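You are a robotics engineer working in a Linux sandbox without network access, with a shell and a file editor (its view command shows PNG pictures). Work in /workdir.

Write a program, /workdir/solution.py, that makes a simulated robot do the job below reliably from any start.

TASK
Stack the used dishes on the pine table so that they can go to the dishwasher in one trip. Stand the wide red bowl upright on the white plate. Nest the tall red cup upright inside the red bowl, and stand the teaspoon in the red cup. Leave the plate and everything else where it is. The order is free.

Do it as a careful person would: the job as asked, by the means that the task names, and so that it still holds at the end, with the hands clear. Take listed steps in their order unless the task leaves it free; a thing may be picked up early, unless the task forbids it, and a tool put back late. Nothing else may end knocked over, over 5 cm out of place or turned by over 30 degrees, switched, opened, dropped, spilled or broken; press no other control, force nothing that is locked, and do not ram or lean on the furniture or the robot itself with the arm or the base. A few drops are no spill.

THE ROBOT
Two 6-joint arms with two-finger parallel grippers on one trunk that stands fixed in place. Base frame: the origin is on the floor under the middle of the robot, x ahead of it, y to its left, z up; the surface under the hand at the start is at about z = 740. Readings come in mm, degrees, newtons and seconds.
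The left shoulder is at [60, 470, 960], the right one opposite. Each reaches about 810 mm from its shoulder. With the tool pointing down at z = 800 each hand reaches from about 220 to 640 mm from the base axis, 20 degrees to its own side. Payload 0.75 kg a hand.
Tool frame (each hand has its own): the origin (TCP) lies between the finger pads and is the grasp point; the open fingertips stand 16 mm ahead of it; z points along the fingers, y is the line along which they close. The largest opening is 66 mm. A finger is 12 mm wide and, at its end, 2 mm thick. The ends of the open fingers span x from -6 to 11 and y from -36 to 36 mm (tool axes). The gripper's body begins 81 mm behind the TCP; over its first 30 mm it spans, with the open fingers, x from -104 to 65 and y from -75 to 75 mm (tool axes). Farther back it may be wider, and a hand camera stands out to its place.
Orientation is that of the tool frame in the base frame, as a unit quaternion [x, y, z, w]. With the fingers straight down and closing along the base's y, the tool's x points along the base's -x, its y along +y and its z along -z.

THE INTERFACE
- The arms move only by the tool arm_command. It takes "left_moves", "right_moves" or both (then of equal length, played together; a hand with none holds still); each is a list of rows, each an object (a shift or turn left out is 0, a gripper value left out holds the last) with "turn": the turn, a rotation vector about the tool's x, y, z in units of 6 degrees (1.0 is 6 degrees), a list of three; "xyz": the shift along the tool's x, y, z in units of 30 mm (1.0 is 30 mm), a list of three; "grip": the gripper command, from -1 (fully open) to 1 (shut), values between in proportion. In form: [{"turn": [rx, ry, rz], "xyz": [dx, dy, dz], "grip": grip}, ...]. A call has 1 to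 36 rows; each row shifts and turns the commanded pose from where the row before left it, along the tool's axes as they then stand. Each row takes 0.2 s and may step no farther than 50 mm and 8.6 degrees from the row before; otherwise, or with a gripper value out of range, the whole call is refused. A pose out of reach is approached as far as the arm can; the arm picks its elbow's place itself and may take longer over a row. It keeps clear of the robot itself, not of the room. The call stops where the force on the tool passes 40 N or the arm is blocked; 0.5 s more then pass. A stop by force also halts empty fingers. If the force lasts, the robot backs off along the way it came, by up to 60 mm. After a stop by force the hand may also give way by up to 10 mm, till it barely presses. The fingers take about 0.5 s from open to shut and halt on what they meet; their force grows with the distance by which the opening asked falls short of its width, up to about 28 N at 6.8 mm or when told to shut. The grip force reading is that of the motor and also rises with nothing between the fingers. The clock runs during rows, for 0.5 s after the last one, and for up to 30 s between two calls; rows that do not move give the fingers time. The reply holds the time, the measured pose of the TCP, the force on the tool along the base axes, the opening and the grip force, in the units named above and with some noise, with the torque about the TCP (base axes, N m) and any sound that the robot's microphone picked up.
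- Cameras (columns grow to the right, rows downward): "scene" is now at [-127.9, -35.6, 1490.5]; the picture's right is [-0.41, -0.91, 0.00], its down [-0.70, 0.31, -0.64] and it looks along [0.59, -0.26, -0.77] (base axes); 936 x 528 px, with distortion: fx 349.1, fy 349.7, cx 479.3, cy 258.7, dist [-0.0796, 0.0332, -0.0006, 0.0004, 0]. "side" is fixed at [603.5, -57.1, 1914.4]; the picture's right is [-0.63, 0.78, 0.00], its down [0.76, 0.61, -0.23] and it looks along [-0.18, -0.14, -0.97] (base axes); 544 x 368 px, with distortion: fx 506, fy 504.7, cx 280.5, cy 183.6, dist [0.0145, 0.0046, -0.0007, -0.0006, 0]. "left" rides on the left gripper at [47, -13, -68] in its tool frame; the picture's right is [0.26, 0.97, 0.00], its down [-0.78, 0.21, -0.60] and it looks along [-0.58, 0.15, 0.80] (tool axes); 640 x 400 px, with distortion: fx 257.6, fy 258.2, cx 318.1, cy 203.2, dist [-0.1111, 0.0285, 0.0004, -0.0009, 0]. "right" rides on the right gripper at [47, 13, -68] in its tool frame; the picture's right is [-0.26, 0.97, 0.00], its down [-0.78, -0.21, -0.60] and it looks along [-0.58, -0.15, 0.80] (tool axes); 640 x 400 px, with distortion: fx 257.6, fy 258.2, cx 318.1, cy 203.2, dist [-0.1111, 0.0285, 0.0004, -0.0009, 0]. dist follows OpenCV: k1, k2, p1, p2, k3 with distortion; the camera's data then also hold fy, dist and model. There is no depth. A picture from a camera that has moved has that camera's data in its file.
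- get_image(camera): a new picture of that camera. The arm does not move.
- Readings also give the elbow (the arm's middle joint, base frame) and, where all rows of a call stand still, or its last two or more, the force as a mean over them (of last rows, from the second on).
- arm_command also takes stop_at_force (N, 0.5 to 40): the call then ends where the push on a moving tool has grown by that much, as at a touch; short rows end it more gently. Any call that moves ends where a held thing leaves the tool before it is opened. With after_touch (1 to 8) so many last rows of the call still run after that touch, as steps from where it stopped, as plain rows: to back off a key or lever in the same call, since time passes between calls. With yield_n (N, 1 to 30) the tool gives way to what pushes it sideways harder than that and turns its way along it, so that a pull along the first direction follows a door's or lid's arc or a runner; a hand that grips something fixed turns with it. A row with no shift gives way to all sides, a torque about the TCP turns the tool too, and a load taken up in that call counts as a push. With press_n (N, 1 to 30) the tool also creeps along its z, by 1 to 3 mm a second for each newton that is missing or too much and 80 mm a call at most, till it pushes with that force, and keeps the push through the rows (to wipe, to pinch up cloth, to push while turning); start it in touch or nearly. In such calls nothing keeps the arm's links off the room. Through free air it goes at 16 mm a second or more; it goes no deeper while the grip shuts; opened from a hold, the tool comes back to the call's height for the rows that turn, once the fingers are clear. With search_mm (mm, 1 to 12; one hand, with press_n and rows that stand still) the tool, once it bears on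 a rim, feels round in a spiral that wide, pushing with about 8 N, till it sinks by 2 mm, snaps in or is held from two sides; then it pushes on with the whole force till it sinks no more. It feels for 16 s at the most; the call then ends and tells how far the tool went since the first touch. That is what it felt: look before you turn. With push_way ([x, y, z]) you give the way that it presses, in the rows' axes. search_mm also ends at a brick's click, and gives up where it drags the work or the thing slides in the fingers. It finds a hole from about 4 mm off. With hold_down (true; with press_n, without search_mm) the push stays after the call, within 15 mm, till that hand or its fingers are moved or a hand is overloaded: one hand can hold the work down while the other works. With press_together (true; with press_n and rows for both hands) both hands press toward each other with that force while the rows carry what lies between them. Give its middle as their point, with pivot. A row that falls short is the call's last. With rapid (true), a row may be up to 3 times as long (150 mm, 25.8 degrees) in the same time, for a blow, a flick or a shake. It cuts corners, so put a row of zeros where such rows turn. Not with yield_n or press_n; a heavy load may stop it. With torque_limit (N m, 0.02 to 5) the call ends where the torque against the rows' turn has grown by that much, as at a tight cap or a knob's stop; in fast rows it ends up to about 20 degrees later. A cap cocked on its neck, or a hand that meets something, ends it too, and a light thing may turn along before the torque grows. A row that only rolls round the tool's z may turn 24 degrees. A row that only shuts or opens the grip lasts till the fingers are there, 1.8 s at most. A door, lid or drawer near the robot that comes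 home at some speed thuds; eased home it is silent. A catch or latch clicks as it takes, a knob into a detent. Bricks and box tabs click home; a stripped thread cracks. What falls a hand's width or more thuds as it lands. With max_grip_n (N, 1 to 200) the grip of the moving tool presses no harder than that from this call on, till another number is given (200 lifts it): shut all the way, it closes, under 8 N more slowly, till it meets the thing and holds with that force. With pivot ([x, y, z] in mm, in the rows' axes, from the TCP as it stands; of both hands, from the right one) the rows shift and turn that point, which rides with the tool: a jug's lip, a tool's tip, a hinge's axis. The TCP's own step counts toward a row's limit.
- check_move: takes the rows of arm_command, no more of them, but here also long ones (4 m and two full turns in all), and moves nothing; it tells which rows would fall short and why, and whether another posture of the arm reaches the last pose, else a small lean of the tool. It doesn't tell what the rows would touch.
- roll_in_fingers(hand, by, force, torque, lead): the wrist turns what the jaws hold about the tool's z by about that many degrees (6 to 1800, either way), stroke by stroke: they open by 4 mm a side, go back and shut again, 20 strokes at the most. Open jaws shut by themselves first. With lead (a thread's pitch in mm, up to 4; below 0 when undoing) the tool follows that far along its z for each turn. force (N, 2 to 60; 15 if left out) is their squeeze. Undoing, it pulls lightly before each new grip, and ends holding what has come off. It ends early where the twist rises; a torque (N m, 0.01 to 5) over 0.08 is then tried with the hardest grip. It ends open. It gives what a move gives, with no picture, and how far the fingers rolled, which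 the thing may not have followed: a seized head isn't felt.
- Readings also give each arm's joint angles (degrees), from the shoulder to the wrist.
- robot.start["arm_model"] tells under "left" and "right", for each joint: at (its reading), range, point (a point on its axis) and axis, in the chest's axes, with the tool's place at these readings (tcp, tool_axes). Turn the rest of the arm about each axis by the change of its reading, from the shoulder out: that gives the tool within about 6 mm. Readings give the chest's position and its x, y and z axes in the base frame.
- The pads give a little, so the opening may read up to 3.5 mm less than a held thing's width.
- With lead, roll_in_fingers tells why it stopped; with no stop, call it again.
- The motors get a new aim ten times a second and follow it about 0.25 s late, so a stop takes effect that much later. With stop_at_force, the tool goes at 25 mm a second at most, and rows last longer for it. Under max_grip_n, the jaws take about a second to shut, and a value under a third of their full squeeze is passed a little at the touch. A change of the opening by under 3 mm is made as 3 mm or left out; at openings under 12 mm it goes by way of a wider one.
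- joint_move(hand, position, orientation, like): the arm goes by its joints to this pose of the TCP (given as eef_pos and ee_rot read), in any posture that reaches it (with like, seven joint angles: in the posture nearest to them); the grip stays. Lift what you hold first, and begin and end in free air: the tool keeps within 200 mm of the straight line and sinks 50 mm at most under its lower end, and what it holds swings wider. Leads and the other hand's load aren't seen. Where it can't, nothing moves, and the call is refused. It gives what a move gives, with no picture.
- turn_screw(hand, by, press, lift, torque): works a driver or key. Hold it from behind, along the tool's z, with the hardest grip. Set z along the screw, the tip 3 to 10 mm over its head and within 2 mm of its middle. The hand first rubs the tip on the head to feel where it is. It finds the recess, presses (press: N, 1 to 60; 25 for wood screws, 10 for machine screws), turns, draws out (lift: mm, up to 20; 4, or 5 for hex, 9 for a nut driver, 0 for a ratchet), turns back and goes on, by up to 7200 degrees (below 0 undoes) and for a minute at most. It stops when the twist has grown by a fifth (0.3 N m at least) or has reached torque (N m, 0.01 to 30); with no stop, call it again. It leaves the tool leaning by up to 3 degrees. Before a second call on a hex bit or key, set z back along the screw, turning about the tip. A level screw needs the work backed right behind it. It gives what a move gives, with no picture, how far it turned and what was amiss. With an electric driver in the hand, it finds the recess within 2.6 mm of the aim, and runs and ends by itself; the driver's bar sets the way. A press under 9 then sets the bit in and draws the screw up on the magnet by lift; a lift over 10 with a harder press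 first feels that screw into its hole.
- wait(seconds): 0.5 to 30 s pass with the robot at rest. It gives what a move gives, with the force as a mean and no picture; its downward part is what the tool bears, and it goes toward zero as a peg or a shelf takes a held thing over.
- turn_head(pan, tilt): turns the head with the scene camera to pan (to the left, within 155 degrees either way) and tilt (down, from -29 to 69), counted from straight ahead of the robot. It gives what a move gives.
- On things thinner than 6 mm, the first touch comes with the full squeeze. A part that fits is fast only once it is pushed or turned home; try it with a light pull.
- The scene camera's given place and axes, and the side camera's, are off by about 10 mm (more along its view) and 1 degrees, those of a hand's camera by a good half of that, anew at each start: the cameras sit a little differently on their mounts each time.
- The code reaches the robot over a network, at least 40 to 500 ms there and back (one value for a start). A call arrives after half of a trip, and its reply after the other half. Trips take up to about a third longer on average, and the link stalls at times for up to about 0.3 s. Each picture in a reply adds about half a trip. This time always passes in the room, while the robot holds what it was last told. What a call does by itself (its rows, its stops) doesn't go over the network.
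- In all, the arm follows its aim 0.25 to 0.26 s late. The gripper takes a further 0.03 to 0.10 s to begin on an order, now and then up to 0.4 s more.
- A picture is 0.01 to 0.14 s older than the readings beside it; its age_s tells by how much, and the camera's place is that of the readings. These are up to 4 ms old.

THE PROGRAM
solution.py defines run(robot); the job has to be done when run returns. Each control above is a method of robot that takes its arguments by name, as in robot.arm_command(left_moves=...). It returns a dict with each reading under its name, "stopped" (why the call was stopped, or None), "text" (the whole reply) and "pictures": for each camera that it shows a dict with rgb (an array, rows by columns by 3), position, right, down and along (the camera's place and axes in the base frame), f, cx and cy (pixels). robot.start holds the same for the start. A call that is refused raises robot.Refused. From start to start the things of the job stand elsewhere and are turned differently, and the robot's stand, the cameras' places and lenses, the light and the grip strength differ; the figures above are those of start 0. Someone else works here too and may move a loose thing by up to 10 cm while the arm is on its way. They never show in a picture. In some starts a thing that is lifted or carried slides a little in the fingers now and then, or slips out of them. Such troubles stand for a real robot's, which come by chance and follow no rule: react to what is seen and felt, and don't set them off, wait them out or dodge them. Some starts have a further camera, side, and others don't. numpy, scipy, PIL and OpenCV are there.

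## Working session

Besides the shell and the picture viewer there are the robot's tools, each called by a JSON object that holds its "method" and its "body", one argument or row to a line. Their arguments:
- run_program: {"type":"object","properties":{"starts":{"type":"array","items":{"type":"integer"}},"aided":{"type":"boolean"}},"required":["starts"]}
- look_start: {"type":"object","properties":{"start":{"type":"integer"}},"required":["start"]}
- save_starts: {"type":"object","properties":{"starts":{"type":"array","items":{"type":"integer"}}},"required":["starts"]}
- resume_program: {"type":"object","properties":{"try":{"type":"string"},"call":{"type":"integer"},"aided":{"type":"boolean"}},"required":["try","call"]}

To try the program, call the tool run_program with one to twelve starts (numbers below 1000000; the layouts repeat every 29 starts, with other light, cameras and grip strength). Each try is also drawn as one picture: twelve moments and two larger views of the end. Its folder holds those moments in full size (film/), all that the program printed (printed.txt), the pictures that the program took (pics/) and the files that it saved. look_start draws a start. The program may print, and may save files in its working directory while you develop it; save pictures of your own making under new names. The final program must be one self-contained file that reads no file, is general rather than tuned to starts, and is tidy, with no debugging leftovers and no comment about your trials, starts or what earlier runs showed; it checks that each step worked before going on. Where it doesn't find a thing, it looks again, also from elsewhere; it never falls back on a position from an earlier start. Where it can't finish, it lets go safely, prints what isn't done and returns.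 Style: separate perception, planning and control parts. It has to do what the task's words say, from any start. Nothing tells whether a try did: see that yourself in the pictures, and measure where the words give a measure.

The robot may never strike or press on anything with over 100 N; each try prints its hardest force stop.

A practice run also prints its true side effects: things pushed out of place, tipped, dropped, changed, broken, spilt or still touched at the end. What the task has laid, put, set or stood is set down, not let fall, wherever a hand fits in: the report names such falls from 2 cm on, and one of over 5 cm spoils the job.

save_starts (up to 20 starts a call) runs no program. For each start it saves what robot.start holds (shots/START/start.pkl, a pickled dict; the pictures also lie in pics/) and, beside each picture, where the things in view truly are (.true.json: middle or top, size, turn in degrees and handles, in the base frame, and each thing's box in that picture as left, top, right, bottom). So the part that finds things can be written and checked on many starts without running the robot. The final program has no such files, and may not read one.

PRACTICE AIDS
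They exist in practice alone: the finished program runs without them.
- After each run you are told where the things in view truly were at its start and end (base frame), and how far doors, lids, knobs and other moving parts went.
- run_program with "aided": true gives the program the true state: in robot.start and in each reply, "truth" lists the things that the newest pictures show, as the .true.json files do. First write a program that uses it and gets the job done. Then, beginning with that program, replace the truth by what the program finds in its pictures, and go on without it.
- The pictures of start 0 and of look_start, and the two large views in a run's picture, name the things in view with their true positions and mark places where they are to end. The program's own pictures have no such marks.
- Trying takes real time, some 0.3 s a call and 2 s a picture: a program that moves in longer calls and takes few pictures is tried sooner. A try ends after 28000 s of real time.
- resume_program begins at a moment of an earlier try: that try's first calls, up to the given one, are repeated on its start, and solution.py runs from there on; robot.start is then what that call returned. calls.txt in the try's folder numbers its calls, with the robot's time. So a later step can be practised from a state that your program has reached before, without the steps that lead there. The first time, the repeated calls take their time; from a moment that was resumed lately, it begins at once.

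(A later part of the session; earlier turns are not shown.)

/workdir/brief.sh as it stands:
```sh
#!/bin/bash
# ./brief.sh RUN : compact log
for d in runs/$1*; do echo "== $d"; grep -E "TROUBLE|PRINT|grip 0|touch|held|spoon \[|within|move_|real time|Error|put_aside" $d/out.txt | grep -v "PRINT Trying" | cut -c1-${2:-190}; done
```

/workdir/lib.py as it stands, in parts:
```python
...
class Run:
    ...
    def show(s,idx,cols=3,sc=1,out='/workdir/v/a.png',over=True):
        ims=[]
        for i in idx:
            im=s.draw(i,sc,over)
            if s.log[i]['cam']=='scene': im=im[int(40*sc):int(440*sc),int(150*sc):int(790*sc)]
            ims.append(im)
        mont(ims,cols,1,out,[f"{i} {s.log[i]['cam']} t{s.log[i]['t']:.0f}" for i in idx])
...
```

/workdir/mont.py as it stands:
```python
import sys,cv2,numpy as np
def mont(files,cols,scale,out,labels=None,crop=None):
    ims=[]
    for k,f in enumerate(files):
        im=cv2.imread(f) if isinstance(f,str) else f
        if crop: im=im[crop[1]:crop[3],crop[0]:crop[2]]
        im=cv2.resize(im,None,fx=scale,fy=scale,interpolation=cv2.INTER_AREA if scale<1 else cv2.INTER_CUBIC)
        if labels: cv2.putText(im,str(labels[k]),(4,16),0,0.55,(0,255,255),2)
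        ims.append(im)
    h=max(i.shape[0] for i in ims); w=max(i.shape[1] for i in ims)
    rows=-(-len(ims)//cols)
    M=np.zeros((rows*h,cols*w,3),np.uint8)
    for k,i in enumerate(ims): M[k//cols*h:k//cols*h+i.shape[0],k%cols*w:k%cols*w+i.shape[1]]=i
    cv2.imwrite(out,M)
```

{"method": "run_program", "body": {
  "starts": [102,103,104,105,106,107,108,109,110,111,112,113]
}}

```text
start 102: the program ran to its end; ended at 302 s after 216 calls; force stops 0; side effects: none; picture: runs/023_start102/film.png
truly, at the start (base frame, mm): red bowl middle [620.0, -105.0, 785.0], turned 158.0 degrees; side plate middle [335.0, -316.0, 750.0], turned -176.0 degrees; red cup middle [652.0, -294.0, 813.0], turned 133.0 degrees; teaspoon middle [477.0, 43.0, 747.0], turned 148.0 degrees
truly, at the end (base frame, mm): red bowl middle [336.0, -317.0, 791.0], turned 96.0 degrees; side plate middle [335.0, -316.0, 750.0], turned -176.0 degrees; red cup middle [336.0, -317.0, 840.0], turned 133.0 degrees; teaspoon middle [342.0, -331.0, 839.0], turned 84.0 degrees
Trying again: the bowl has moved
Trying again: the right arm stopped: stopped in row 5 (right hand): the held thing left the tool; the commanded pose is now the measured one
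Done: the bowl is on the plate, the cup in the bowl and the spoon in the cup.

start 103: the program ran to its end; ended at 235 s after 180 calls; force stops 0; side effects: none; picture: runs/023_start103/film.png
truly, at the start (base frame, mm): red bowl middle [566.0, 231.0, 785.0], turned -179.0 degrees; side plate middle [390.0, 18.0, 750.0], turned -92.0 degrees; red cup middle [587.0, -166.0, 813.0], turned 78.0 degrees; teaspoon middle [424.0, 257.0, 747.0], turned -79.0 degrees
truly, at the end (base frame, mm): red bowl middle [391.0, 14.0, 791.0], turned 177.0 degrees; side plate middle [390.0, 18.0, 750.0], turned -92.0 degrees; red cup middle [389.0, 14.0, 840.0], turned 89.0 degrees; teaspoon middle [398.0, 9.0, 838.0], turned 138.0 degrees
Trying again: the bowl is not in sight
Done: the bowl is on the plate, the cup in the bowl and the spoon in the cup.

start 104: the program ran to its end; ended at 366 s after 239 calls; force stops 0; side effects: none; picture: runs/023_start104/film.png
truly, at the start (base frame, mm): red bowl middle [548.0, 65.0, 785.0], turned -91.0 degrees; side plate middle [324.0, -196.0, 750.0], turned -99.0 degrees; red cup middle [611.0, -190.0, 813.0], turned 166.0 degrees; teaspoon middle [312.0, 53.0, 747.0], turned -135.0 degrees
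truly, at the end (base frame, mm): red bowl middle [324.0, -201.0, 791.0], turned -89.0 degrees; side plate middle [324.0, -196.0, 750.0], turned -99.0 degrees; red cup middle [324.0, -201.0, 839.0], turned 162.0 degrees; teaspoon middle [316.0, -195.0, 838.0], turned -41.0 degrees
Trying again: the right arm stopped: stopped in row 5 (right hand): the held thing left the tool; the commanded pose is now the measured one
Trying again: the right arm stopped: stopped in row 3 (right hand): the held thing left the tool; the commanded pose is now the measured one
Done: the bowl is on the plate, the cup in the bowl and the spoon in the cup.

start 105: the program ran to its end; ended at 263 s after 208 calls; force stops 1, the hardest at 40 N; side effects: none; picture: runs/023_start105/film.png
truly, at the start (base frame, mm): red bowl middle [580.0, -147.0, 785.0], turned 132.0 degrees; side plate middle [321.0, -305.0, 750.0], turned 94.0 degrees; red cup middle [501.0, -423.0, 813.0], turned -155.0 degrees; teaspoon middle [363.0, 46.0, 747.0], turned 42.0 degrees
truly, at the end (base frame, mm): red bowl middle [318.0, -305.0, 791.0], turned 77.0 degrees; side plate middle [321.0, -305.0, 750.0], turned 94.0 degrees; red cup middle [317.0, -305.0, 839.0], turned -150.0 degrees; teaspoon middle [318.0, -314.0, 837.0], turned 113.0 degrees
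Trying again: the right arm stopped: stopped in row 1 (right hand): the force on the tool passed its limit at 40 N (the readings are from after the stop); the commanded pose is now the measured one
Done: the bowl is on the plate, the cup in the bowl and the spoon in the cup.

start 106: the program ran to its end; ended at 256 s after 186 calls; force stops 0; side effects: none; picture: runs/023_start106/film.png
truly, at the start (base frame, mm): red bowl middle [582.0, 22.0, 785.0], turned -4.0 degrees; side plate middle [326.0, -108.0, 750.0], turned -103.0 degrees; red cup middle [509.0, -256.0, 813.0], turned 84.0 degrees; teaspoon middle [305.0, 106.0, 747.0], turned 33.0 degrees
truly, at the end (base frame, mm): red bowl middle [325.0, -112.0, 791.0], turned -7.0 degrees; side plate middle [326.0, -108.0, 750.0], turned -103.0 degrees; red cup middle [324.0, -112.0, 840.0], turned 81.0 degrees; teaspoon middle [321.0, -131.0, 840.0], turned 89.0 degrees
Done: the bowl is on the plate, the cup in the bowl and the spoon in the cup.

start 107: the program ran to its end; ended at 332 s after 283 calls; force stops 0; side effects: none; picture: runs/023_start107/film.png
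truly, at the start (base frame, mm): red bowl middle [571.0, 42.0, 785.0], turned -9.0 degrees; side plate middle [370.0, 48.0, 750.0], turned 180.0 degrees; red cup middle [497.0, -130.0, 813.0], turned -37.0 degrees; teaspoon middle [294.0, 286.0, 747.0], turned 110.0 degrees
truly, at the end (base frame, mm): red bowl middle [374.0, 52.0, 791.0], turned -10.0 degrees; side plate middle [370.0, 48.0, 750.0], turned 180.0 degrees; red cup middle [373.0, 52.0, 840.0], turned -30.0 degrees; teaspoon middle [363.0, 40.0, 839.0], turned 41.0 degrees
Trying again: the bowl has moved
Trying again: the right hand cannot set the cup down there
Trying again: the right hand cannot set the cup down there
Done: the bowl is on the plate, the cup in the bowl and the spoon in the cup.

start 108: the program ran to its end; ended at 1100 s after 492 calls; force stops 0; side effects: table spoon was dropped, not set down; picture: runs/023_start108/film.png
truly, at the start (base frame, mm): red bowl middle [511.0, 194.0, 785.0], turned 97.0 degrees; side plate middle [308.0, -82.0, 750.0], turned 92.0 degrees; red cup middle [530.0, -212.0, 813.0], turned -180.0 degrees; teaspoon middle [372.0, 199.0, 747.0], turned 109.0 degrees
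truly, at the end (base frame, mm): red bowl middle [310.0, -86.0, 791.0], turned 99.0 degrees; side plate middle [308.0, -82.0, 750.0], turned 92.0 degrees; red cup middle [309.0, -85.0, 840.0], turned -169.0 degrees; teaspoon middle [332.0, -46.0, 757.0], turned -47.0 degrees
Trying again: the left hand holds nothing
Trying again: the left arm stopped: stopped in row 18 (left hand): the held thing left the tool; the commanded pose is now the measured one
Trying again: no hand can take the spoon
Trying again: no hand can take the spoon
Trying again: no hand can take the spoon
Trying again: no hand can take the spoon
Trying again: no hand can take the spoon
Trying again: no hand can take the spoon
Trying again: no hand can take the spoon
Trying again: no hand can take the spoon
Trying again: the spoon does not lie as it seemed to
Trying again: no hand can take the spoon
Trying again: no hand can take the spoon
Trying again: no hand can take the spoon
Trying again: no hand can take the spoon
Trying again: the spoon does not lie as it seemed to
Trying again: no hand can take the spoon
Trying again: the spoon does not lie as it seemed to
Not done: standing the spoon in the cup.

start 109: the program ran to its end; ended at 388 s after 282 calls; force stops 0; side effects: none; picture: runs/023_start109/film.png
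truly, at the start (base frame, mm): red bowl middle [618.0, -104.0, 785.0], turned -46.0 degrees; side plate middle [333.0, -64.0, 750.0], turned -99.0 degrees; red cup middle [611.0, -294.0, 813.0], turned -34.0 degrees; teaspoon middle [337.0, 155.0, 747.0], turned 123.0 degrees
truly, at the end (base frame, mm): red bowl middle [334.0, -64.0, 791.0], turned -133.0 degrees; side plate middle [333.0, -64.0, 750.0], turned -99.0 degrees; red cup middle [333.0, -64.0, 839.0], turned -35.0 degrees; teaspoon middle [334.0, -75.0, 838.0], turned 93.0 degrees
Trying again: the plate is not in sight
Trying again: the plate is not in sight
Done: the bowl is on the plate, the cup in the bowl and the spoon in the cup.

start 110: the program ran to its end; ended at 222 s after 173 calls; force stops 0; side effects: none; picture: runs/023_start110/film.png
truly, at the start (base frame, mm): red bowl middle [682.0, 143.0, 785.0], turned 12.0 degrees; side plate middle [328.0, 15.0, 750.0], turned -80.0 degrees; red cup middle [526.0, -266.0, 813.0], turned 61.0 degrees; teaspoon middle [385.0, 245.0, 747.0], turned -103.0 degrees
truly, at the end (base frame, mm): red bowl middle [331.0, 12.0, 791.0], turned -6.0 degrees; side plate middle [328.0, 15.0, 750.0], turned -80.0 degrees; red cup middle [331.0, 11.0, 839.0], turned 73.0 degrees; teaspoon middle [348.0, -1.0, 840.0], turned -146.0 degrees
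Done: the bowl is on the plate, the cup in the bowl and the spoon in the cup.

start 111: the program ran to its end; ended at 319 s after 184 calls; force stops 0; side effects: none; picture: runs/023_start111/film.png
truly, at the start (base frame, mm): red bowl middle [573.0, -15.0, 785.0], turned -145.0 degrees; side plate middle [330.0, -209.0, 750.0], turned 14.0 degrees; red cup middle [531.0, -254.0, 813.0], turned -170.0 degrees; teaspoon middle [349.0, 47.0, 747.0], turned -88.0 degrees
truly, at the end (base frame, mm): red bowl middle [333.0, -207.0, 791.0], turned -104.0 degrees; side plate middle [330.0, -209.0, 750.0], turned 14.0 degrees; red cup middle [332.0, -207.0, 840.0], turned -166.0 degrees; teaspoon middle [317.0, -199.0, 839.0], turned -21.0 degrees
Done: the bowl is on the plate, the cup in the bowl and the spoon in the cup.

start 112: the program ran to its end; ended at 298 s after 184 calls; force stops 0; side effects: none; picture: runs/023_start112/film.png
truly, at the start (base frame, mm): red bowl middle [539.0, 102.0, 785.0], turned -172.0 degrees; side plate middle [312.0, -131.0, 750.0], turned -91.0 degrees; red cup middle [491.0, -141.0, 813.0], turned -30.0 degrees; teaspoon middle [322.0, 79.0, 747.0], turned 89.0 degrees
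truly, at the end (base frame, mm): red bowl middle [315.0, -135.0, 791.0], turned -175.0 degrees; side plate middle [312.0, -131.0, 750.0], turned -91.0 degrees; red cup middle [316.0, -136.0, 840.0], turned -27.0 degrees; teaspoon middle [314.0, -125.0, 838.0], turned -137.0 degrees
Done: the bowl is on the plate, the cup in the bowl and the spoon in the cup.

start 113: the program ran to its end; ended at 301 s after 205 calls; force stops 0; side effects: none; picture: runs/023_start113/film.png
truly, at the start (base frame, mm): red bowl middle [694.0, -168.0, 785.0], turned -7.0 degrees; side plate middle [429.0, -20.0, 750.0], turned -145.0 degrees; red cup middle [558.0, -289.0, 813.0], turned -6.0 degrees; teaspoon middle [670.0, 214.0, 747.0], turned 95.0 degrees
truly, at the end (base frame, mm): red bowl middle [437.0, -16.0, 791.0], turned 0.0 degrees; side plate middle [429.0, -20.0, 750.0], turned -145.0 degrees; red cup middle [436.0, -17.0, 840.0], turned -11.0 degrees; teaspoon middle [445.0, -12.0, 838.0], turned -147.0 degrees
Done: the bowl is on the plate, the cup in the bowl and the spoon in the cup.
```

```bash
cd /workdir
./brief.sh 023_start108 | head -60; sed -n '/move_spoon/,$p' runs/023_start108/out.txt | head -75 | cut -c1-200
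```

```text
== runs/023_start108
[  29.6] move_dish bowl
[  46.9]    left grip 0 -> 1.9 32.2 [517.7 240.  812.9] F [-6.1, 2.7, 4.3]
[  67.2]    touch [315.2 -34.8 819.4] [1.6, -2.3, 9.5] tips 803.1
[  83.5] move_dish cup
[ 101.4]    right grip 0 -> 3.5 31.8 [ 518.  -249.2  861.4] F [-9.9, -5.4, 2.9]
[ 141.8]    spoon ['s45', 'l46', 'r47'] 1.01 [375.2 193.4 747. ] yaw 109 z 742
[ 141.8] move_spoon
[ 153.2]    spoon ['l48'] 0.36 [381.2 180.4 747. ] yaw 109 z 742
[ 153.2]    spoon ['l48'] 0.23 [374.  199.7 747. ] yaw -76 z 742
[ 157.0]    spoon ['l49'] 0.23 [383.  178.2 747. ] yaw 109 z 742
[ 161.5]    touch [397.6 131.3 759.3] [-0.4, -1.3, 12.1] tips 740.9
[ 163.6]    left grip 0 -> 8.1 32.0 [396.8 131.  759.3] F [10.4, -13.5, 6.1]
[ 166.2] TROUBLE the left arm stopped: stopped in row 1 (left hand): the held thing left the tool; the commanded pose is now the measured one
[ 167.1]    left grip 0 -> 0.0 25.2 [392.7 135.9 782.4] F [-0.3, 0.8, 0.5]
[ 167.1] TROUBLE the left hand holds nothing
[ 167.9]    left grip 0 -> 0.0 25.3 [392.7 135.9 782.4] F [-0.8, 1.0, -0.9]
[ 178.5]    spoon ['s50', 'l51', 'r52'] 0.89 [367.4 195.9 747. ] yaw 109 z 742
[ 178.5] move_spoon
[ 189.9]    spoon ['l53'] 0.33 [368.7 199.4 747. ] yaw 109 z 742
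[ 189.9]    spoon ['l53'] 0.29 [362.7 211.4 747. ] yaw -78 z 742
[ 193.6]    spoon ['l54'] 0.25 [366.7 206.1 747. ] yaw 108 z 742
[ 201.5]    touch [383.2 157.4 760.1] [2.2, -2.2, 0.4] tips 741.6
[ 203.6]    left grip 0 -> 7.0 31.9 [382.3 157.3 761.4] F [0.5, 0.7, 0.7]
[ 225.8] TROUBLE the left arm stopped: stopped in row 18 (left hand): the held thing left the tool; the commanded pose is now the measured one
[ 226.7]    left grip 0 -> 0.0 24.6 [ 387.6   22.3 1074.3] F [-1.4, 1.0, -1.9]
[ 234.9]    spoon ['s55', 'l56', 'r57'] 0.46 [778.8 219.5 747. ] yaw 2 z 742
[ 245.7]    within ['r59'] 0.0 off axis 7
[ 256.7]    within ['l61'] 0.0 off axis 8
[ 265.0]    spoon ['s55', 'l56', 'r57', 'l62'] 0.53 [875.3 172.5 747. ] yaw 152 z 742
[ 275.1]    spoon ['s55', 'l56', 'r57', 'l62', 'r63'] 0.62 [683.5 212.5 747. ] yaw -100 z 742
[ 275.1] move_spoon
[ 275.1] TROUBLE no hand can take the spoon
[ 275.1]    spoon ['s64', 'l65', 'r66'] 0.50 [ 238.6 -244.1  747. ] yaw -105 z 742
[ 291.2]    within ['r68'] 0.0 off axis 7
[ 302.3]    within ['l70'] 0.0 off axis 10
[ 310.8]    spoon ['s64', 'l65', 'r66', 'l71'] 0.54 [875.6 171.5 747. ] yaw 152 z 742
[ 320.6]    spoon ['s64', 'l65', 'r66', 'l71', 'r72'] 0.55 [875.6 171.5 747. ] yaw 152 z 742
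[ 328.7]    spoon ['s64', 'l65', 'r66', 'l71', 'r72', 'l73'] 0.57 [739.3 212.  747. ] yaw -152 z 742
[ 338.7]    spoon ['s64', 'l65', 'r66', 'l71', 'r72', 'l73', 'r74'] 0.68 [876.6 172.5 747. ] yaw 150 z 742
[ 338.7] move_spoon
[ 338.7] TROUBLE no hand can take the spoon
[ 338.7]    spoon ['s75', 'l76', 'r77'] 0.46 [ 239.2 -262.4  747. ] yaw -107 z 742
[ 358.6]    within ['r79'] 0.0 off axis 6
[ 369.6]    within ['l81'] 0.0 off axis 9
[ 378.1]    spoon ['s75', 'l76', 'r77', 'l82'] 0.49 [896.2 206.5 747. ] yaw -172 z 742
[ 387.7]    spoon ['s75', 'l76', 'r77', 'l82', 'r83'] 0.53 [793.  214.5 747. ] yaw -5 z 742
[ 395.5]    spoon ['s75', 'l76', 'r77', 'l82', 'r83', 'l84'] 0.60 [787.8 214.3 747. ] yaw -5 z 742
[ 395.5] move_spoon
[ 395.5] TROUBLE no hand can take the spoon
[ 395.5]    spoon ['s85', 'l86', 'r87'] 0.42 [779.  179.9 747. ] yaw 103 z 742
[ 412.7]    within ['r89'] 0.0 off axis 6
[ 423.8]    within ['l91'] 0.0 off axis 8
[ 431.9]    spoon ['s85', 'l86', 'r87', 'l92'] 0.47 [895.6 208.4 747. ] yaw -168 z 742
[ 441.9]    spoon ['s85', 'l86', 'r87', 'l92', 'r93'] 0.63 [893.5 207.7 747. ] yaw -167 z 742
[ 441.9] move_spoon
[ 441.9] TROUBLE no hand can take the spoon
[ 441.9]    spoon ['s94', 'l95', 'r96'] 0.43 [ 246.2 -228.7  747. ] yaw -104 z 742
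[ 457.9]    within ['r98'] 0.0 off axis 7
[ 469.1]    within ['l100'] 0.0 off axis 9
[ 141.8] move_spoon
[ 141.8] watch
[ 146.6]       r pace36 at [ 288.4 -351.7 1104.2] off [ 0.8 -2.4  2.8] 1.3deg F [6.8, -0.9, 5.0] w 65.6
[ 146.6] take_spoon
[ 153.2]       l pace36 at [388.8 150.6 804.2] off [-1.8  3.2  0.9] 0.4deg F [-16.6, 19.8, 3.3] w 65.6
[ 153.2]    spoon ['l48'] 0.36 [381.2 180.4 747. ] yaw 109 z 742
[ 153.2]    spoon ['l48'] 0.23 [374.  199.7 747. ] yaw -76 z 742
[ 154.7]    left grip 40 -> 39.7 0.1 [389.5 150.8 803.9] F [-13.1, 17.5, 3.3]
[ 156.1]       l pace10 at [396.1 137.8 772.7] off [-0.7  3.3  0.4] 0.3deg F [-17.6, 22.5, 4.3] w 39.7
[ 157.0]       l pace10 at [396.5 133.4 771.8] off [-0.3 -1.  -0.6] 0.1deg F [-17.7, 23.4, 4.7] w 39.7
[ 157.0]    spoon ['l49'] 0.23 [383.  178.2 747. ] yaw 109 z 742
[ 158.3]    left grip 26.0 -> 25.7 0.0 [396.6 133.3 771.4] F [-17.5, 23.3, 5.0]
[ 159.2]       l pace10 at [398.7 131.3 765.8] off [ 0.4 -0.9 -0.6] 0.3deg F [-16.2, 20.1, 5.9] w 25.7
[ 161.5]    touch [397.6 131.3 759.3] [-0.4, -1.3, 12.1] tips 740.9
[ 162.6]       l pace4 at [397.3 131.7 759. ] off [-1.1 -0.4 -2.9] 0.5deg F [13.2, -17.4, 6.3] w 25.7
[ 163.6]    left grip 0 -> 8.1 32.0 [396.8 131.  759.3] F [10.4, -13.5, 6.1]
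[ 165.2]       l pace10 at [392.3 136.3 780.8] off [ -4.5   5.3 -23.5] 2.4deg F [-1.9, 3.3, -8.5] w 0.0
[ 166.2] TROUBLE the left arm stopped: stopped in row 1 (left hand): the held thing left the tool; the commanded pose is now the measured one
[ 167.1]    left grip 0 -> 0.0 25.2 [392.7 135.9 782.4] F [-0.3, 0.8, 0.5]
[ 167.1] TROUBLE the left hand holds nothing
[ 167.1] PRINT Trying again: the left hand holds nothing
[ 167.1] withdraw
[ 167.9]    left grip 0 -> 0.0 25.3 [392.7 135.9 782.4] F [-0.8, 1.0, -0.9]
[ 174.6]       l pace36 at [ 327.9  423.6 1098.5] off [0.8 1.5 0.9] 0.6deg F [12.6, 1.1, 8.3] w 0.0
[ 176.8]    left grip 66.0 -> 65.9 0.0 [ 326.8  423.  1095.8] F [3.8, 1.1, 0.8]
[ 178.5]       r pace36 at [ 316.  -437.9 1086. ] off [-3.4  1.3 -4.6] 1.7deg F [0.0, 0.5, -6.4] w 65.6
[ 178.5] survey
[ 178.5] other_views
[ 178.5]    fit ['s50', 'l51', 'r52'] L  | plate [309.5 -87.2 740.4] t0.3 121/131 | bowl [310.5 -90.7 747.2] t0.4 205/248 | cup [310.  -90.2 767.6] t0.2 264/277
[ 178.5] locate_spoon
[ 178.5] other_views
[ 178.5]    spoon ['s50', 'l51', 'r52'] 0.89 [367.4 195.9 747. ] yaw 109 z 742
[ 178.5] move_spoon
[ 178.5] watch
[ 183.4]       r pace36 at [ 288.4 -351.7 1104.5] off [ 0.1 -2.   3.3] 1.5deg F [5.4, 0.5, 4.6] w 65.6
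[ 183.4] take_spoon
[ 189.9]       l pace36 at [382.9 151.1 804.4] off [-0.2  1.2  1. ] 0.7deg F [-14.5, 18.9, 3.0] w 65.9
[ 189.9]    spoon ['l53'] 0.33 [368.7 199.4 747. ] yaw 109 z 742
[ 189.9]    spoon ['l53'] 0.29 [362.7 211.4 747. ] yaw -78 z 742
[ 191.3]    left grip 40 -> 39.7 0.1 [383.2 150.6 802.6] F [-14.7, 17.8, 4.0]
[ 192.8]       l pace10 at [382.8 151.1 776.8] off [-1.2 -2.2  4.5] 0.3deg F [2.5, -4.3, 4.8] w 39.7
[ 193.6]       l pace10 at [384.4 153.3 772.9] off [ 0.3 -0.   0.5] 0.2deg F [1.7, -2.8, 3.9] w 39.7
[ 193.6]    spoon ['l54'] 0.25 [366.7 206.1 747. ] yaw 108 z 742
[ 195.0]    left grip 26.0 -> 25.9 0.1 [384.3 153.4 771.2] F [4.9, -6.2, 3.4]
[ 195.8]       l pace10 at [381.9 160.9 762.6] off [ 0.2  0.9 -3.8] 0.4deg F [6.5, -7.7, 1.5] w 25.9
[ 196.7]       l pace10 at [381.  161.8 760.3] off [-0.7  1.9 -6. ] 0.4deg F [10.0, -12.9, -2.5] w 25.9
[ 197.5]       l pace10 at [380.2 162.8 761. ] off [-1.5  2.8 -5.4] 0.8deg F [-2.7, 3.7, -3.3] w 25.9
[ 198.4]       l pace10 at [379.7 162.2 761. ] off [-2.   2.2 -5.4] 0.8deg F [9.5, -10.3, -6.7] w 25.9
[ 199.2]       l pace10 at [379.8 162.1 762.7] off [-1.9  2.1 -3.7] 1.0deg F [-2.9, 5.9, -6.2] w 25.9
[ 201.5]    touch [383.2 157.4 760.1] [2.2, -2.2, 0.4] tips 741.6
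[ 202.5]       l pace4 at [382.4 157.1 760.3] off [ 0.7 -2.9 -5.5] 1.0deg F [2.7, -3.1, -2.9] w 25.9
[ 203.6]    left grip 0 -> 7.0 31.9 [382.3 157.3 761.4] F [0.5, 0.7, 0.7]
[ 205.2]       l pace10 at [380.4 158.4 788.7] off [ -1.9   1.1 -17.7] 1.0deg F [-2.1, 2.5, -9.4] w 7.0
[ 205.2] stand_spoon
[ 205.2] carry_spoon
[ 225.8] TROUBLE the left arm stopped: stopped in row 18 (left hand): the held thing left the tool; the commanded pose is now the measured one
[ 225.8] PRINT Trying again: the left arm stopped: stopped in row 18 (left hand): the held thing left the tool; the commanded pose is now the measured one
[ 225.8] withdraw
[ 226.7]    left grip 0 -> 0.0 24.6 [ 387.6   22.3 1074.3] F [-1.4, 1.0, -1.9]
[ 231.0]       l pace36 at [ 326.4  422.3 1099.9] off [-0.9 -0.1  2. ] 1.0deg F [13.6, 0.1, 6.1] w 0.0
[ 233.1]    left grip 66.0 -> 65.9 0.0 [ 324.6  422.9 1097.2] F [-0.4, 1.3, 0.8]
[ 234.9]       r pace36 at [ 316.7 -437.7 1086.7] off [-2.7  1.4 -3.9] 1.7deg F [-1.3, 0.4, -5.6] w 65.6
[ 234.9] survey
[ 234.9] other_views
[ 234.9]    fit ['s55', 'l56', 'r57'] L  | plate [309.6 -87.  740.4] t0.3 113/126 | bowl [309.9 -90.6 747.1] t0.5 201/242 | cup [308.8 -90.  768. ] t0.6 265/278
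[ 234.9] locate_spoon
[ 234.9] other_views
[ 234.9]    spoon ['s55', 'l56', 'r57'] 0.46 [778.8 219.5 747. ] yaw 2 z 742
[ 234.9] spoon_stands
[ 241.3]       r pace36 at [ 286.5  -83.1 1002.1] off [-2.4 -1.8  7.3] 0.8deg F [-5.5, -15.0, -3.0] w 65.6
[ 241.3]    fit ['s58', 'r59'] L  | plate [309.2 -86.8 740.5] t0.3 108/112 | bowl [310.8 -90.8 747.3] t0.5 155/195 | cup [311.1 -90.4 767.9] t0.9 231/238
[ 245.7]       r pace36 at [ 321.3 -441.2 1087.5] off [ 1.9 -2.  -3.1] 0.5deg F [12.7, 0.5, 4.9] w 65.6
[ 245.7]    within ['r59'] 0.0 off axis 7
[ 250.6]       l pace36 at [287.6 -62.3 991.6] off [-1.3  3.   0.2] 1.1deg F [-9.4, 24.2, -5.4] w 65.9
[ 250.6]    fit ['s60', 'l61'] L  | plate [309.6 -86.6 740.5] t0.3 109/120 | bowl [311.  -90.9 746.8] t0.7 161/196 | cup [311.6 -90.3 767. ] t0.7 206/211
```

View /workdir/runs/023_start108/film.png

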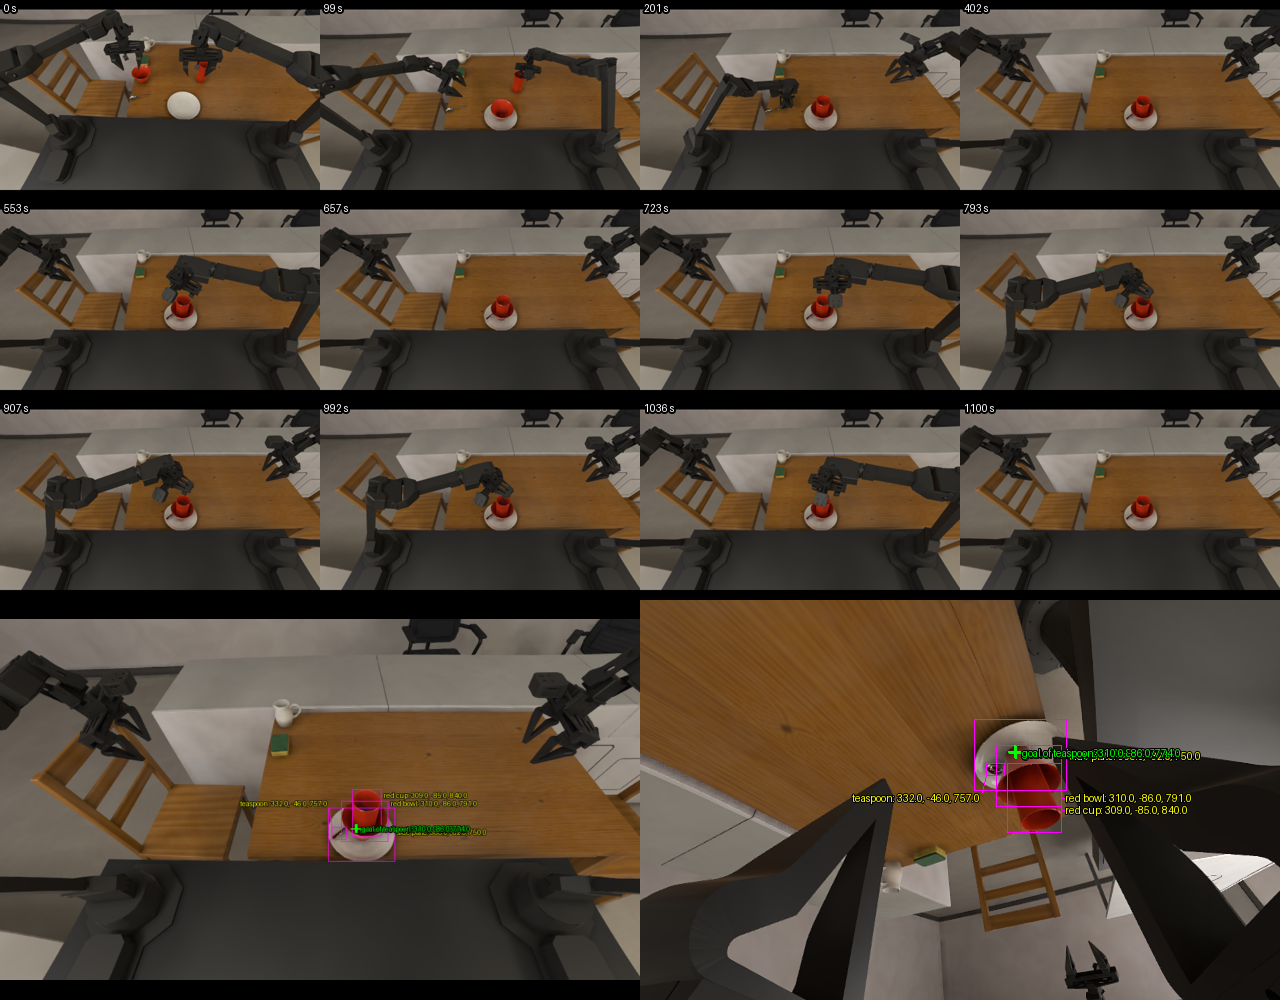

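```bash
cd /workdir; python3 - <<'E'
from lib import *
r=Run('023_start108')
r.show([48,49,53,54],cols=2,sc=1.25)
E
for s in 102 104 105; do ./brief.sh 023_start$s; done
```

```text
== runs/023_start102
[  33.0] move_dish bowl
[  42.9] TROUBLE the bowl has moved
[  52.1] move_dish bowl
[  71.2]    right grip 0 -> 1.9 25.4 [ 627.7 -158.   811.4] F [-15.9, -9.4, 2.2]
[  91.5]    touch [ 307.4 -274.2  818.9] [2.0, 1.4, 5.3] tips 803.2
[ 106.1] move_dish cup
[ 128.4]    right grip 0 -> 5.1 26.2 [ 644.  -326.7  864.9] F [12.7, 3.3, -0.9]
[ 165.3]    spoon ['s50', 'l51', 'r52'] 1.37 [481.3  42.7 747. ] yaw 148 z 742
[ 165.3] move_spoon
[ 174.7]    spoon ['l53'] 0.75 [478.1  44.7 747. ] yaw 149 z 742
[ 174.7]    spoon ['l53'] 0.33 [467.3  48.7 747. ] yaw -23 z 742
[ 178.4]    spoon ['l54'] 0.74 [481.6  42.2 747. ] yaw 149 z 742
[ 183.7]    touch [477.1  44.  760.4] [-10.1, 10.7, 7.2] tips 742.1
[ 185.8]    left grip 0 -> 5.1 26.2 [478.2  44.9 760.5] F [-0.6, 1.7, 3.0]
[ 194.4]    touch [330.9 -36.9 761.9] [-3.6, 5.6, 10.5] tips 743.6
[ 206.8]    spoon ['s55', 'l56', 'r57'] 1.44 [334.2 -39.3 747. ] yaw 119 z 742
[ 206.8] move_spoon
[ 216.7]    spoon ['r58'] 0.36 [332.8 -34.1 747. ] yaw 120 z 742
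[ 216.7]    spoon ['r58'] 0.21 [335.8 -36.8 747. ] yaw -71 z 742
[ 220.4]    spoon ['r59'] 0.25 [333.  -33.3 747. ] yaw 120 z 742
[ 224.8]    touch [359.7 -77.9 759.9] [-8.8, -10.1, 10.8] tips 742.2
[ 226.8]    right grip 0 -> 7.0 25.7 [359.6 -77.6 760.5] F [-2.5, -1.2, 1.3]
[ 230.6] TROUBLE the right arm stopped: stopped in row 5 (right hand): the held thing left the tool; the commanded pose is now the measured one
[ 231.4]    right grip 0 -> 0.0 19.8 [353.4 -82.3 867.6] F [2.4, 2.5, 0.2]
[ 240.2]    spoon ['s60', 'l61', 'r62'] 1.37 [340.  -60.6 747. ] yaw 123 z 742
[ 240.2] move_spoon
[ 249.9]    spoon ['r63'] 0.45 [339.5 -54.3 747. ] yaw 122 z 742
[ 249.9]    spoon ['r63'] 0.36 [359.5 -88.6 747. ] yaw -63 z 742
[ 253.6]    spoon ['r64'] 0.30 [338.5 -53.8 747. ] yaw 122 z 742
[ 258.8]    touch [367.  -98.  759.8] [-1.0, -3.9, 10.8] tips 742.0
[ 260.9]    right grip 0 -> 7.0 26.2 [366.5 -98.4 759.4] F [7.7, 2.4, 1.8]
[ 270.4]    held ['s65', 'l66'] 0.62 [ 343.  -334.  1010.5] yaw 87 z 941 change [-0.1  4.5 -2.5] hold [26.5 -0.4  1.1]
[ 301.7]    within ['r72'] 0.26 off axis 8
[ 301.7] PRINT Done: the bowl is on the plate, the cup in the bowl and the spoon in the cup.
[ 301.7] real time 517 pictures 73
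== runs/023_start104
[  31.9] move_dish bowl
[  50.2]    left grip 0 -> 2.1 22.2 [535.4 121.  812.8] F [-15.8, 8.7, 2.3]
[  75.8]    touch [ 310.6 -139.6  828.4] [1.6, -1.5, 8.5] tips 812.7
[  94.3] move_dish cup
[ 115.1]    right grip 0 -> 4.4 22.8 [ 604.1 -212.7  864.4] F [-14.0, -8.9, -0.3]
[ 164.1]    spoon ['s45', 'l46', 'r47'] 0.98 [315.2  59.9 747. ] yaw -132 z 742
[ 164.1] move_spoon
[ 175.4]    spoon ['r48'] 0.69 [313.7  57.7 747. ] yaw -134 z 742
[ 175.4]    spoon ['r48'] 0.31 [300.4  43.7 747. ] yaw 38 z 742
[ 180.8]    spoon ['r49'] 0.61 [313.4  57.4 747. ] yaw -134 z 742
[ 185.5]    touch [308.3  54.1 759.7] [-0.9, -3.6, 9.8] tips 741.4
[ 187.8]    right grip 0 -> 4.7 22.0 [308.3  54.3 759.9] F [1.1, 4.5, 3.7]
[ 204.8]    touch [ 486.8 -316.6  759.2] [-12.8, -5.4, 12.2] tips 740.9
[ 221.1]    spoon ['s50', 'l51', 'r52'] 1.18 [ 488.3 -324.2  747. ] yaw 100 z 742
[ 221.1] move_spoon
[ 231.1]    spoon ['r53'] 0.45 [ 489.  -323.4  747. ] yaw 100 z 742
[ 231.1]    spoon ['r53'] 0.29 [ 491.3 -341.9  747. ] yaw -86 z 742
[ 235.2]    spoon ['r54'] 0.35 [ 488.  -319.4  747. ] yaw 100 z 742
[ 240.3]    touch [ 496.9 -370.9  758.4] [-14.4, -1.7, 9.9] tips 740.6
[ 242.9]    right grip 0 -> 7.5 22.5 [ 496.4 -371.   758.4] F [-5.2, -1.0, 2.6]
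[ 245.4] TROUBLE the right arm stopped: stopped in row 5 (right hand): the held thing left the tool; the commanded pose is now the measured one
[ 246.3]    right grip 0 -> 0.0 16.8 [ 494.8 -370.8  790. ] F [-8.4, 1.0, -0.2]
[ 254.9]    spoon ['s55', 'l56', 'r57'] 1.27 [ 486.8 -329.   747. ] yaw 100 z 742
[ 254.9] move_spoon
[ 264.9]    spoon ['r58'] 0.45 [ 487.5 -328.5  747. ] yaw 100 z 742
[ 264.9]    spoon ['r58'] 0.28 [ 490.3 -346.7  747. ] yaw -85 z 742
[ 269.1]    spoon ['r59'] 0.35 [ 486.3 -325.   747. ] yaw 101 z 742
[ 273.9]    touch [ 496.  -377.3  758.7] [-11.0, -0.6, 10.4] tips 741.0
[ 276.3]    right grip 0 -> 7.5 22.0 [ 496.  -376.7  759. ] F [-9.6, 0.4, 5.0]
[ 279.9] TROUBLE the right arm stopped: stopped in row 3 (right hand): the held thing left the tool; the commanded pose is now the measured one
[ 280.9]    right grip 0 -> 0.0 17.4 [ 491.9 -377.2  835.2] F [-5.8, 1.1, -0.6]
[ 289.5]    spoon ['s60', 'l61', 'r62'] 1.20 [ 485.8 -336.4  747. ] yaw 100 z 742
[ 289.5] move_spoon
[ 298.9]    spoon ['r63'] 0.49 [ 486.5 -336.2  747. ] yaw 100 z 742
[ 298.9]    spoon ['r63'] 0.32 [ 489.  -357.4  747. ] yaw -86 z 742
[ 303.1]    spoon ['r64'] 0.46 [ 485.8 -333.9  747. ] yaw 101 z 742
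[ 308.0]    touch [ 495.3 -383.3  759.8] [-13.4, -1.4, 12.5] tips 741.5
[ 310.4]    right grip 0 -> 7.7 22.1 [ 494.9 -382.7  759.4] F [-8.1, -0.2, 4.7]
[ 323.7]    held ['s65', 'l66'] 0.47 [ 316.6 -186.7 1007. ] yaw -49 z 938 change [0. 1. 0.] hold [24.9  0.   2.8]
[ 366.2]    within ['r72'] 0.35 off axis 8
[ 366.2] PRINT Done: the bowl is on the plate, the cup in the bowl and the spoon in the cup.
[ 366.2] real time 592 pictures 73
== runs/023_start105
[  30.4] move_dish bowl
[  49.4]    right grip 0 -> 2.7 33.0 [ 533.2 -146.6  811.3] F [-1.0, 0.6, 4.0]
[  66.2]    touch [ 296.2 -259.1  818.7] [-0.7, -1.7, 5.3] tips 802.4
[  81.6] move_dish cup
[  97.2]    right grip 0 -> 3.0 33.3 [ 487.4 -396.3  863.4] F [3.5, 1.4, 7.8]
[ 120.3] TROUBLE the right arm stopped: stopped in row 1 (right hand): the force on the tool passed its limit at 40 N (the readings are from after the stop); the commanded pose is now the me
[ 120.3] put_aside
[ 135.9]    touch [ 397.  -128.2  867.8] [3.3, 3.3, 6.3] tips 851.4
[ 148.6] move_dish cup
[ 164.4]    right grip 0 -> 2.2 32.8 [ 415.  -124.1  864.8] F [4.5, 5.1, 6.8]
[ 199.6]    spoon ['s70', 'l71', 'r72'] 1.37 [370.2  46.  747. ] yaw 40 z 742
[ 199.6] move_spoon
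[ 210.3]    spoon ['r73'] 0.65 [373.2  46.5 747. ] yaw 42 z 742
[ 210.3]    spoon ['r73'] 0.42 [343.7  21.3 747. ] yaw -142 z 742
[ 213.7]    spoon ['r74'] 0.52 [373.9  47.3 747. ] yaw 41 z 742
[ 217.8]    touch [334.8  14.2 758.7] [-2.7, -8.6, 6.0] tips 741.0
[ 219.8]    right grip 0 -> 7.3 33.3 [333.1  15.2 759.2] F [-1.7, -2.5, 0.7]
[ 231.4]    held ['s75', 'l76'] 0.52 [ 318.8 -321.6 1016.1] yaw 51 z 946 change [-0.1  8.5 -2. ] hold [30.3 -1.3 -1.4]
[ 263.0]    within ['r82'] 0.36 off axis 4
[ 263.0] PRINT Done: the bowl is on the plate, the cup in the bowl and the spoon in the cup.
[ 263.0] real time 465 pictures 83
```

View /workdir/v/a.png

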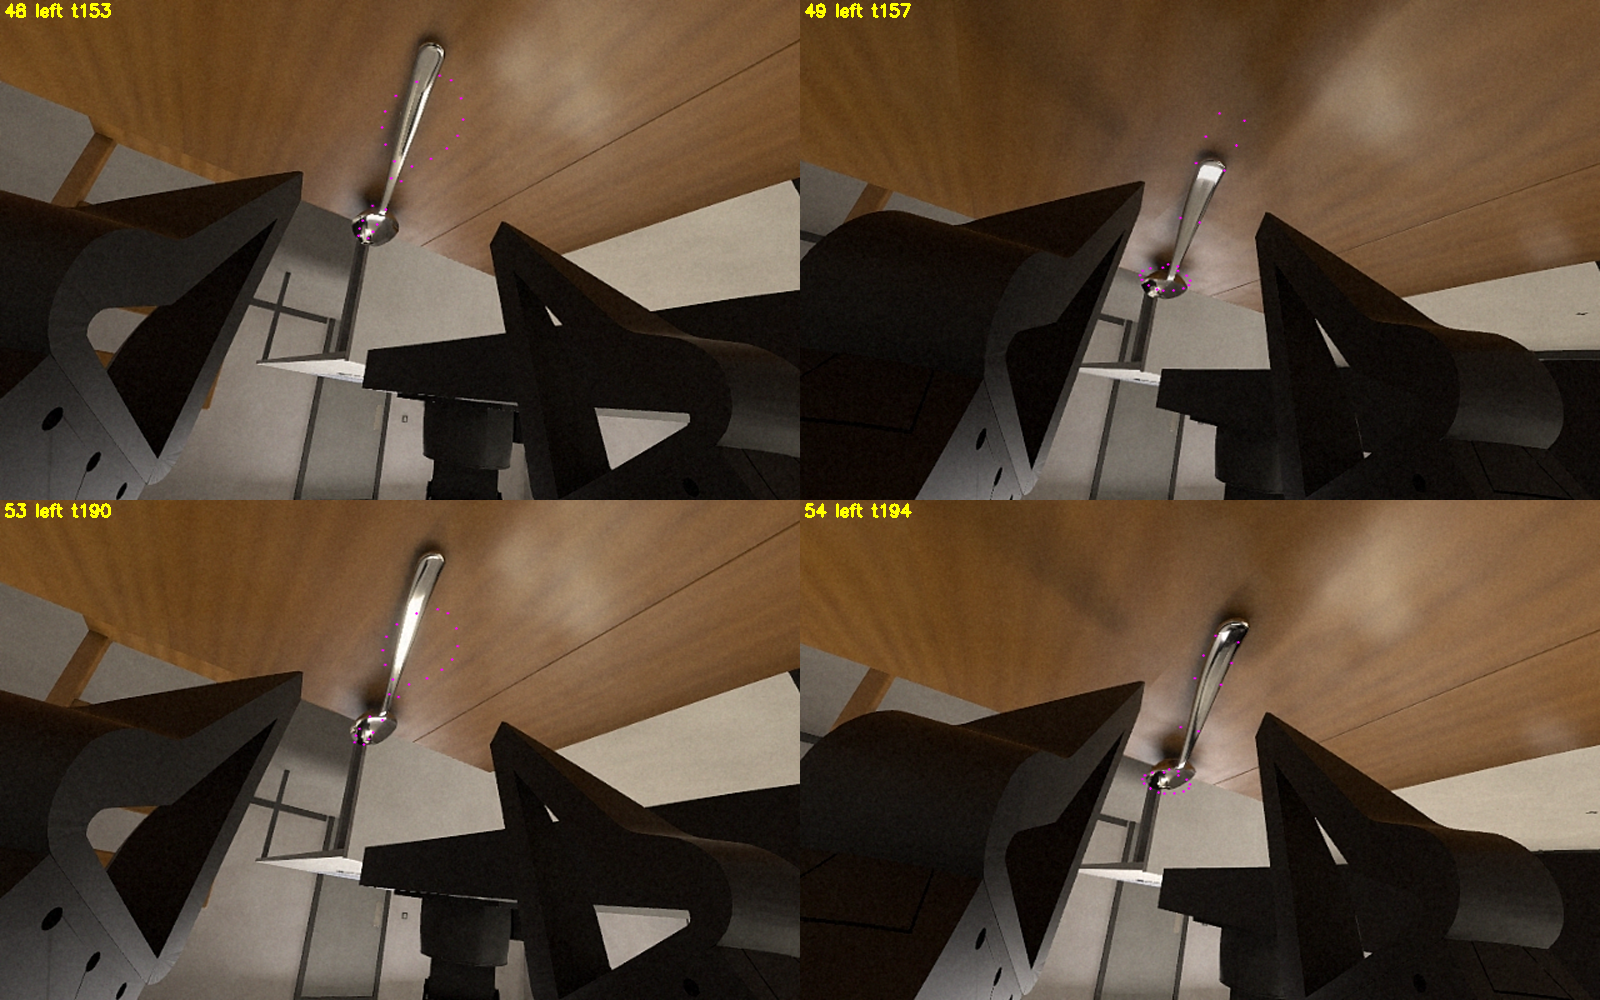

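```bash
cd /workdir; cat t24.py; python3 t24.py 023; for d in runs/023*; do echo $d $(grep -h "grip 0 ->" $d/out.txt | awk '{for(i=1;i<=NF;i++) if($i=="->") printf "%s/%s ", $(i+1),$(i+2)}'); done
```

```text
# in-hand drift of dishes over the looks of a carry
from lib import *
for d in sorted(glob.glob('runs/'+sys.argv[1]+'*')):
    n=d.split('/')[1]; r=Run(n); out={}
    for i,l in enumerate(r.log):
        if l['cam']!='scene' or 'guess' not in l: continue
        for (name,G,doubt),(nm,T) in zip(l['guess'],l['dishes']):
            if tuple(doubt)==(6,6,5):
                side=[s for s in SIDES if l['w'][s]<12]
                if not side: continue
                tool=r.rig(min(i+3,len(r.log)-1)).hand_pose(side[0],l['q'][side[0]])
                g=inverse(T)@tool; p=g[:3,3]
                out.setdefault(name,[]).append(f"{SH[name].height-p[2]:.1f}/{angle_between(g[:3,2],-Z):.0f}")
    print(n,' | '.join(k+' '+' '.join(v) for k,v in out.items()))
023_start102 bowl 20.4/25 19.4/25 18.5/25 18.2/25 | cup 22.5/14 21.5/14 22.4/14 21.7/14
023_start103 bowl 16.0/26 14.8/26 14.9/26 14.7/25 | cup 23.4/12 23.5/12 24.2/11 24.7/11
023_start104 bowl 17.1/26 5.3/26 6.0/25 7.1/25 | cup 21.5/13 21.0/7 19.8/7 21.1/6
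023_start105 bowl 17.2/26 18.7/26 17.8/25 17.8/26 | cup 23.4/1 19.2/2 19.6/3 19.0/3 19.5/3 21.7/0 21.0/0 20.7/1 21.2/0
023_start106 bowl 15.3/26 17.2/26 16.5/26 16.8/25 | cup 22.9/1 22.1/3 21.2/3 21.9/3
023_start107 bowl 17.0/26 13.3/26 12.8/26 12.9/26 | cup 19.7/14 20.5/13 19.4/13 18.4/9 18.7/9 18.0/9 18.2/9 21.0/11 20.9/11 20.9/11 20.5/11 19.2/14 18.8/13 18.7/14 18.5/13
023_start108 bowl 13.9/25 15.7/26 14.6/26 15.5/25 | cup 22.2/2 19.8/2 20.0/2 21.5/2
023_start109 bowl 18.1/25 18.4/26 18.0/25 18.1/25 18.2/26 18.5/26 17.6/26 18.0/26 18.8/26 17.2/25 15.9/25 16.4/24 | cup 23.1/0 22.9/1 22.3/0 22.2/0
023_start110 bowl 8.3/28 17.3/26 17.4/26 16.5/26 | cup 23.1/0 22.8/4 21.9/4 22.2/4
023_start111 bowl 16.9/26 18.0/25 18.0/25 17.2/25 | cup 26.9/1 27.2/1 27.4/1 27.4/1
023_start112 bowl 15.8/26 16.1/25 15.7/25 15.9/24 | cup 24.7/1 22.9/1 22.0/1 23.4/1
023_start113 bowl 19.1/26 13.2/26 13.7/26 13.8/25 | cup 18.9/12 17.1/12 17.7/12 17.9/12
runs/023_start102 1.9/25.4 5.1/26.2 5.1/26.2 7.0/25.7 0.0/19.8 7.0/26.2
runs/023_start103 2.0/24.7 4.8/24.1 8.2/23.5
runs/023_start104 2.1/22.2 4.4/22.8 4.7/22.0 7.5/22.5 0.0/16.8 7.5/22.0 0.0/17.4 7.7/22.1
runs/023_start105 2.7/33.0 3.0/33.3 2.2/32.8 7.3/33.3
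runs/023_start106 2.1/20.6 2.5/19.8 5.0/19.8 7.8/19.6
runs/023_start107 2.1/29.0 4.8/29.5 4.6/28.9 4.4/29.3 7.4/28.9
runs/023_start108 1.9/32.2 3.5/31.8 8.1/32.0 0.0/25.2 0.0/25.3 7.0/31.9 0.0/24.6
runs/023_start109 1.9/33.4 3.1/33.0 1.9/33.3 2.1/32.7 5.0/32.8 7.3/33.4
runs/023_start110 1.8/30.7 3.4/30.9 4.7/31.2
runs/023_start111 2.0/21.2 3.4/20.7 5.3/21.0 7.7/21.3
runs/023_start112 2.1/33.1 2.7/33.2 4.8/33.3 7.2/33.0
runs/023_start113 2.0/33.7 5.0/33.3 4.5/33.2 7.5/32.9
```

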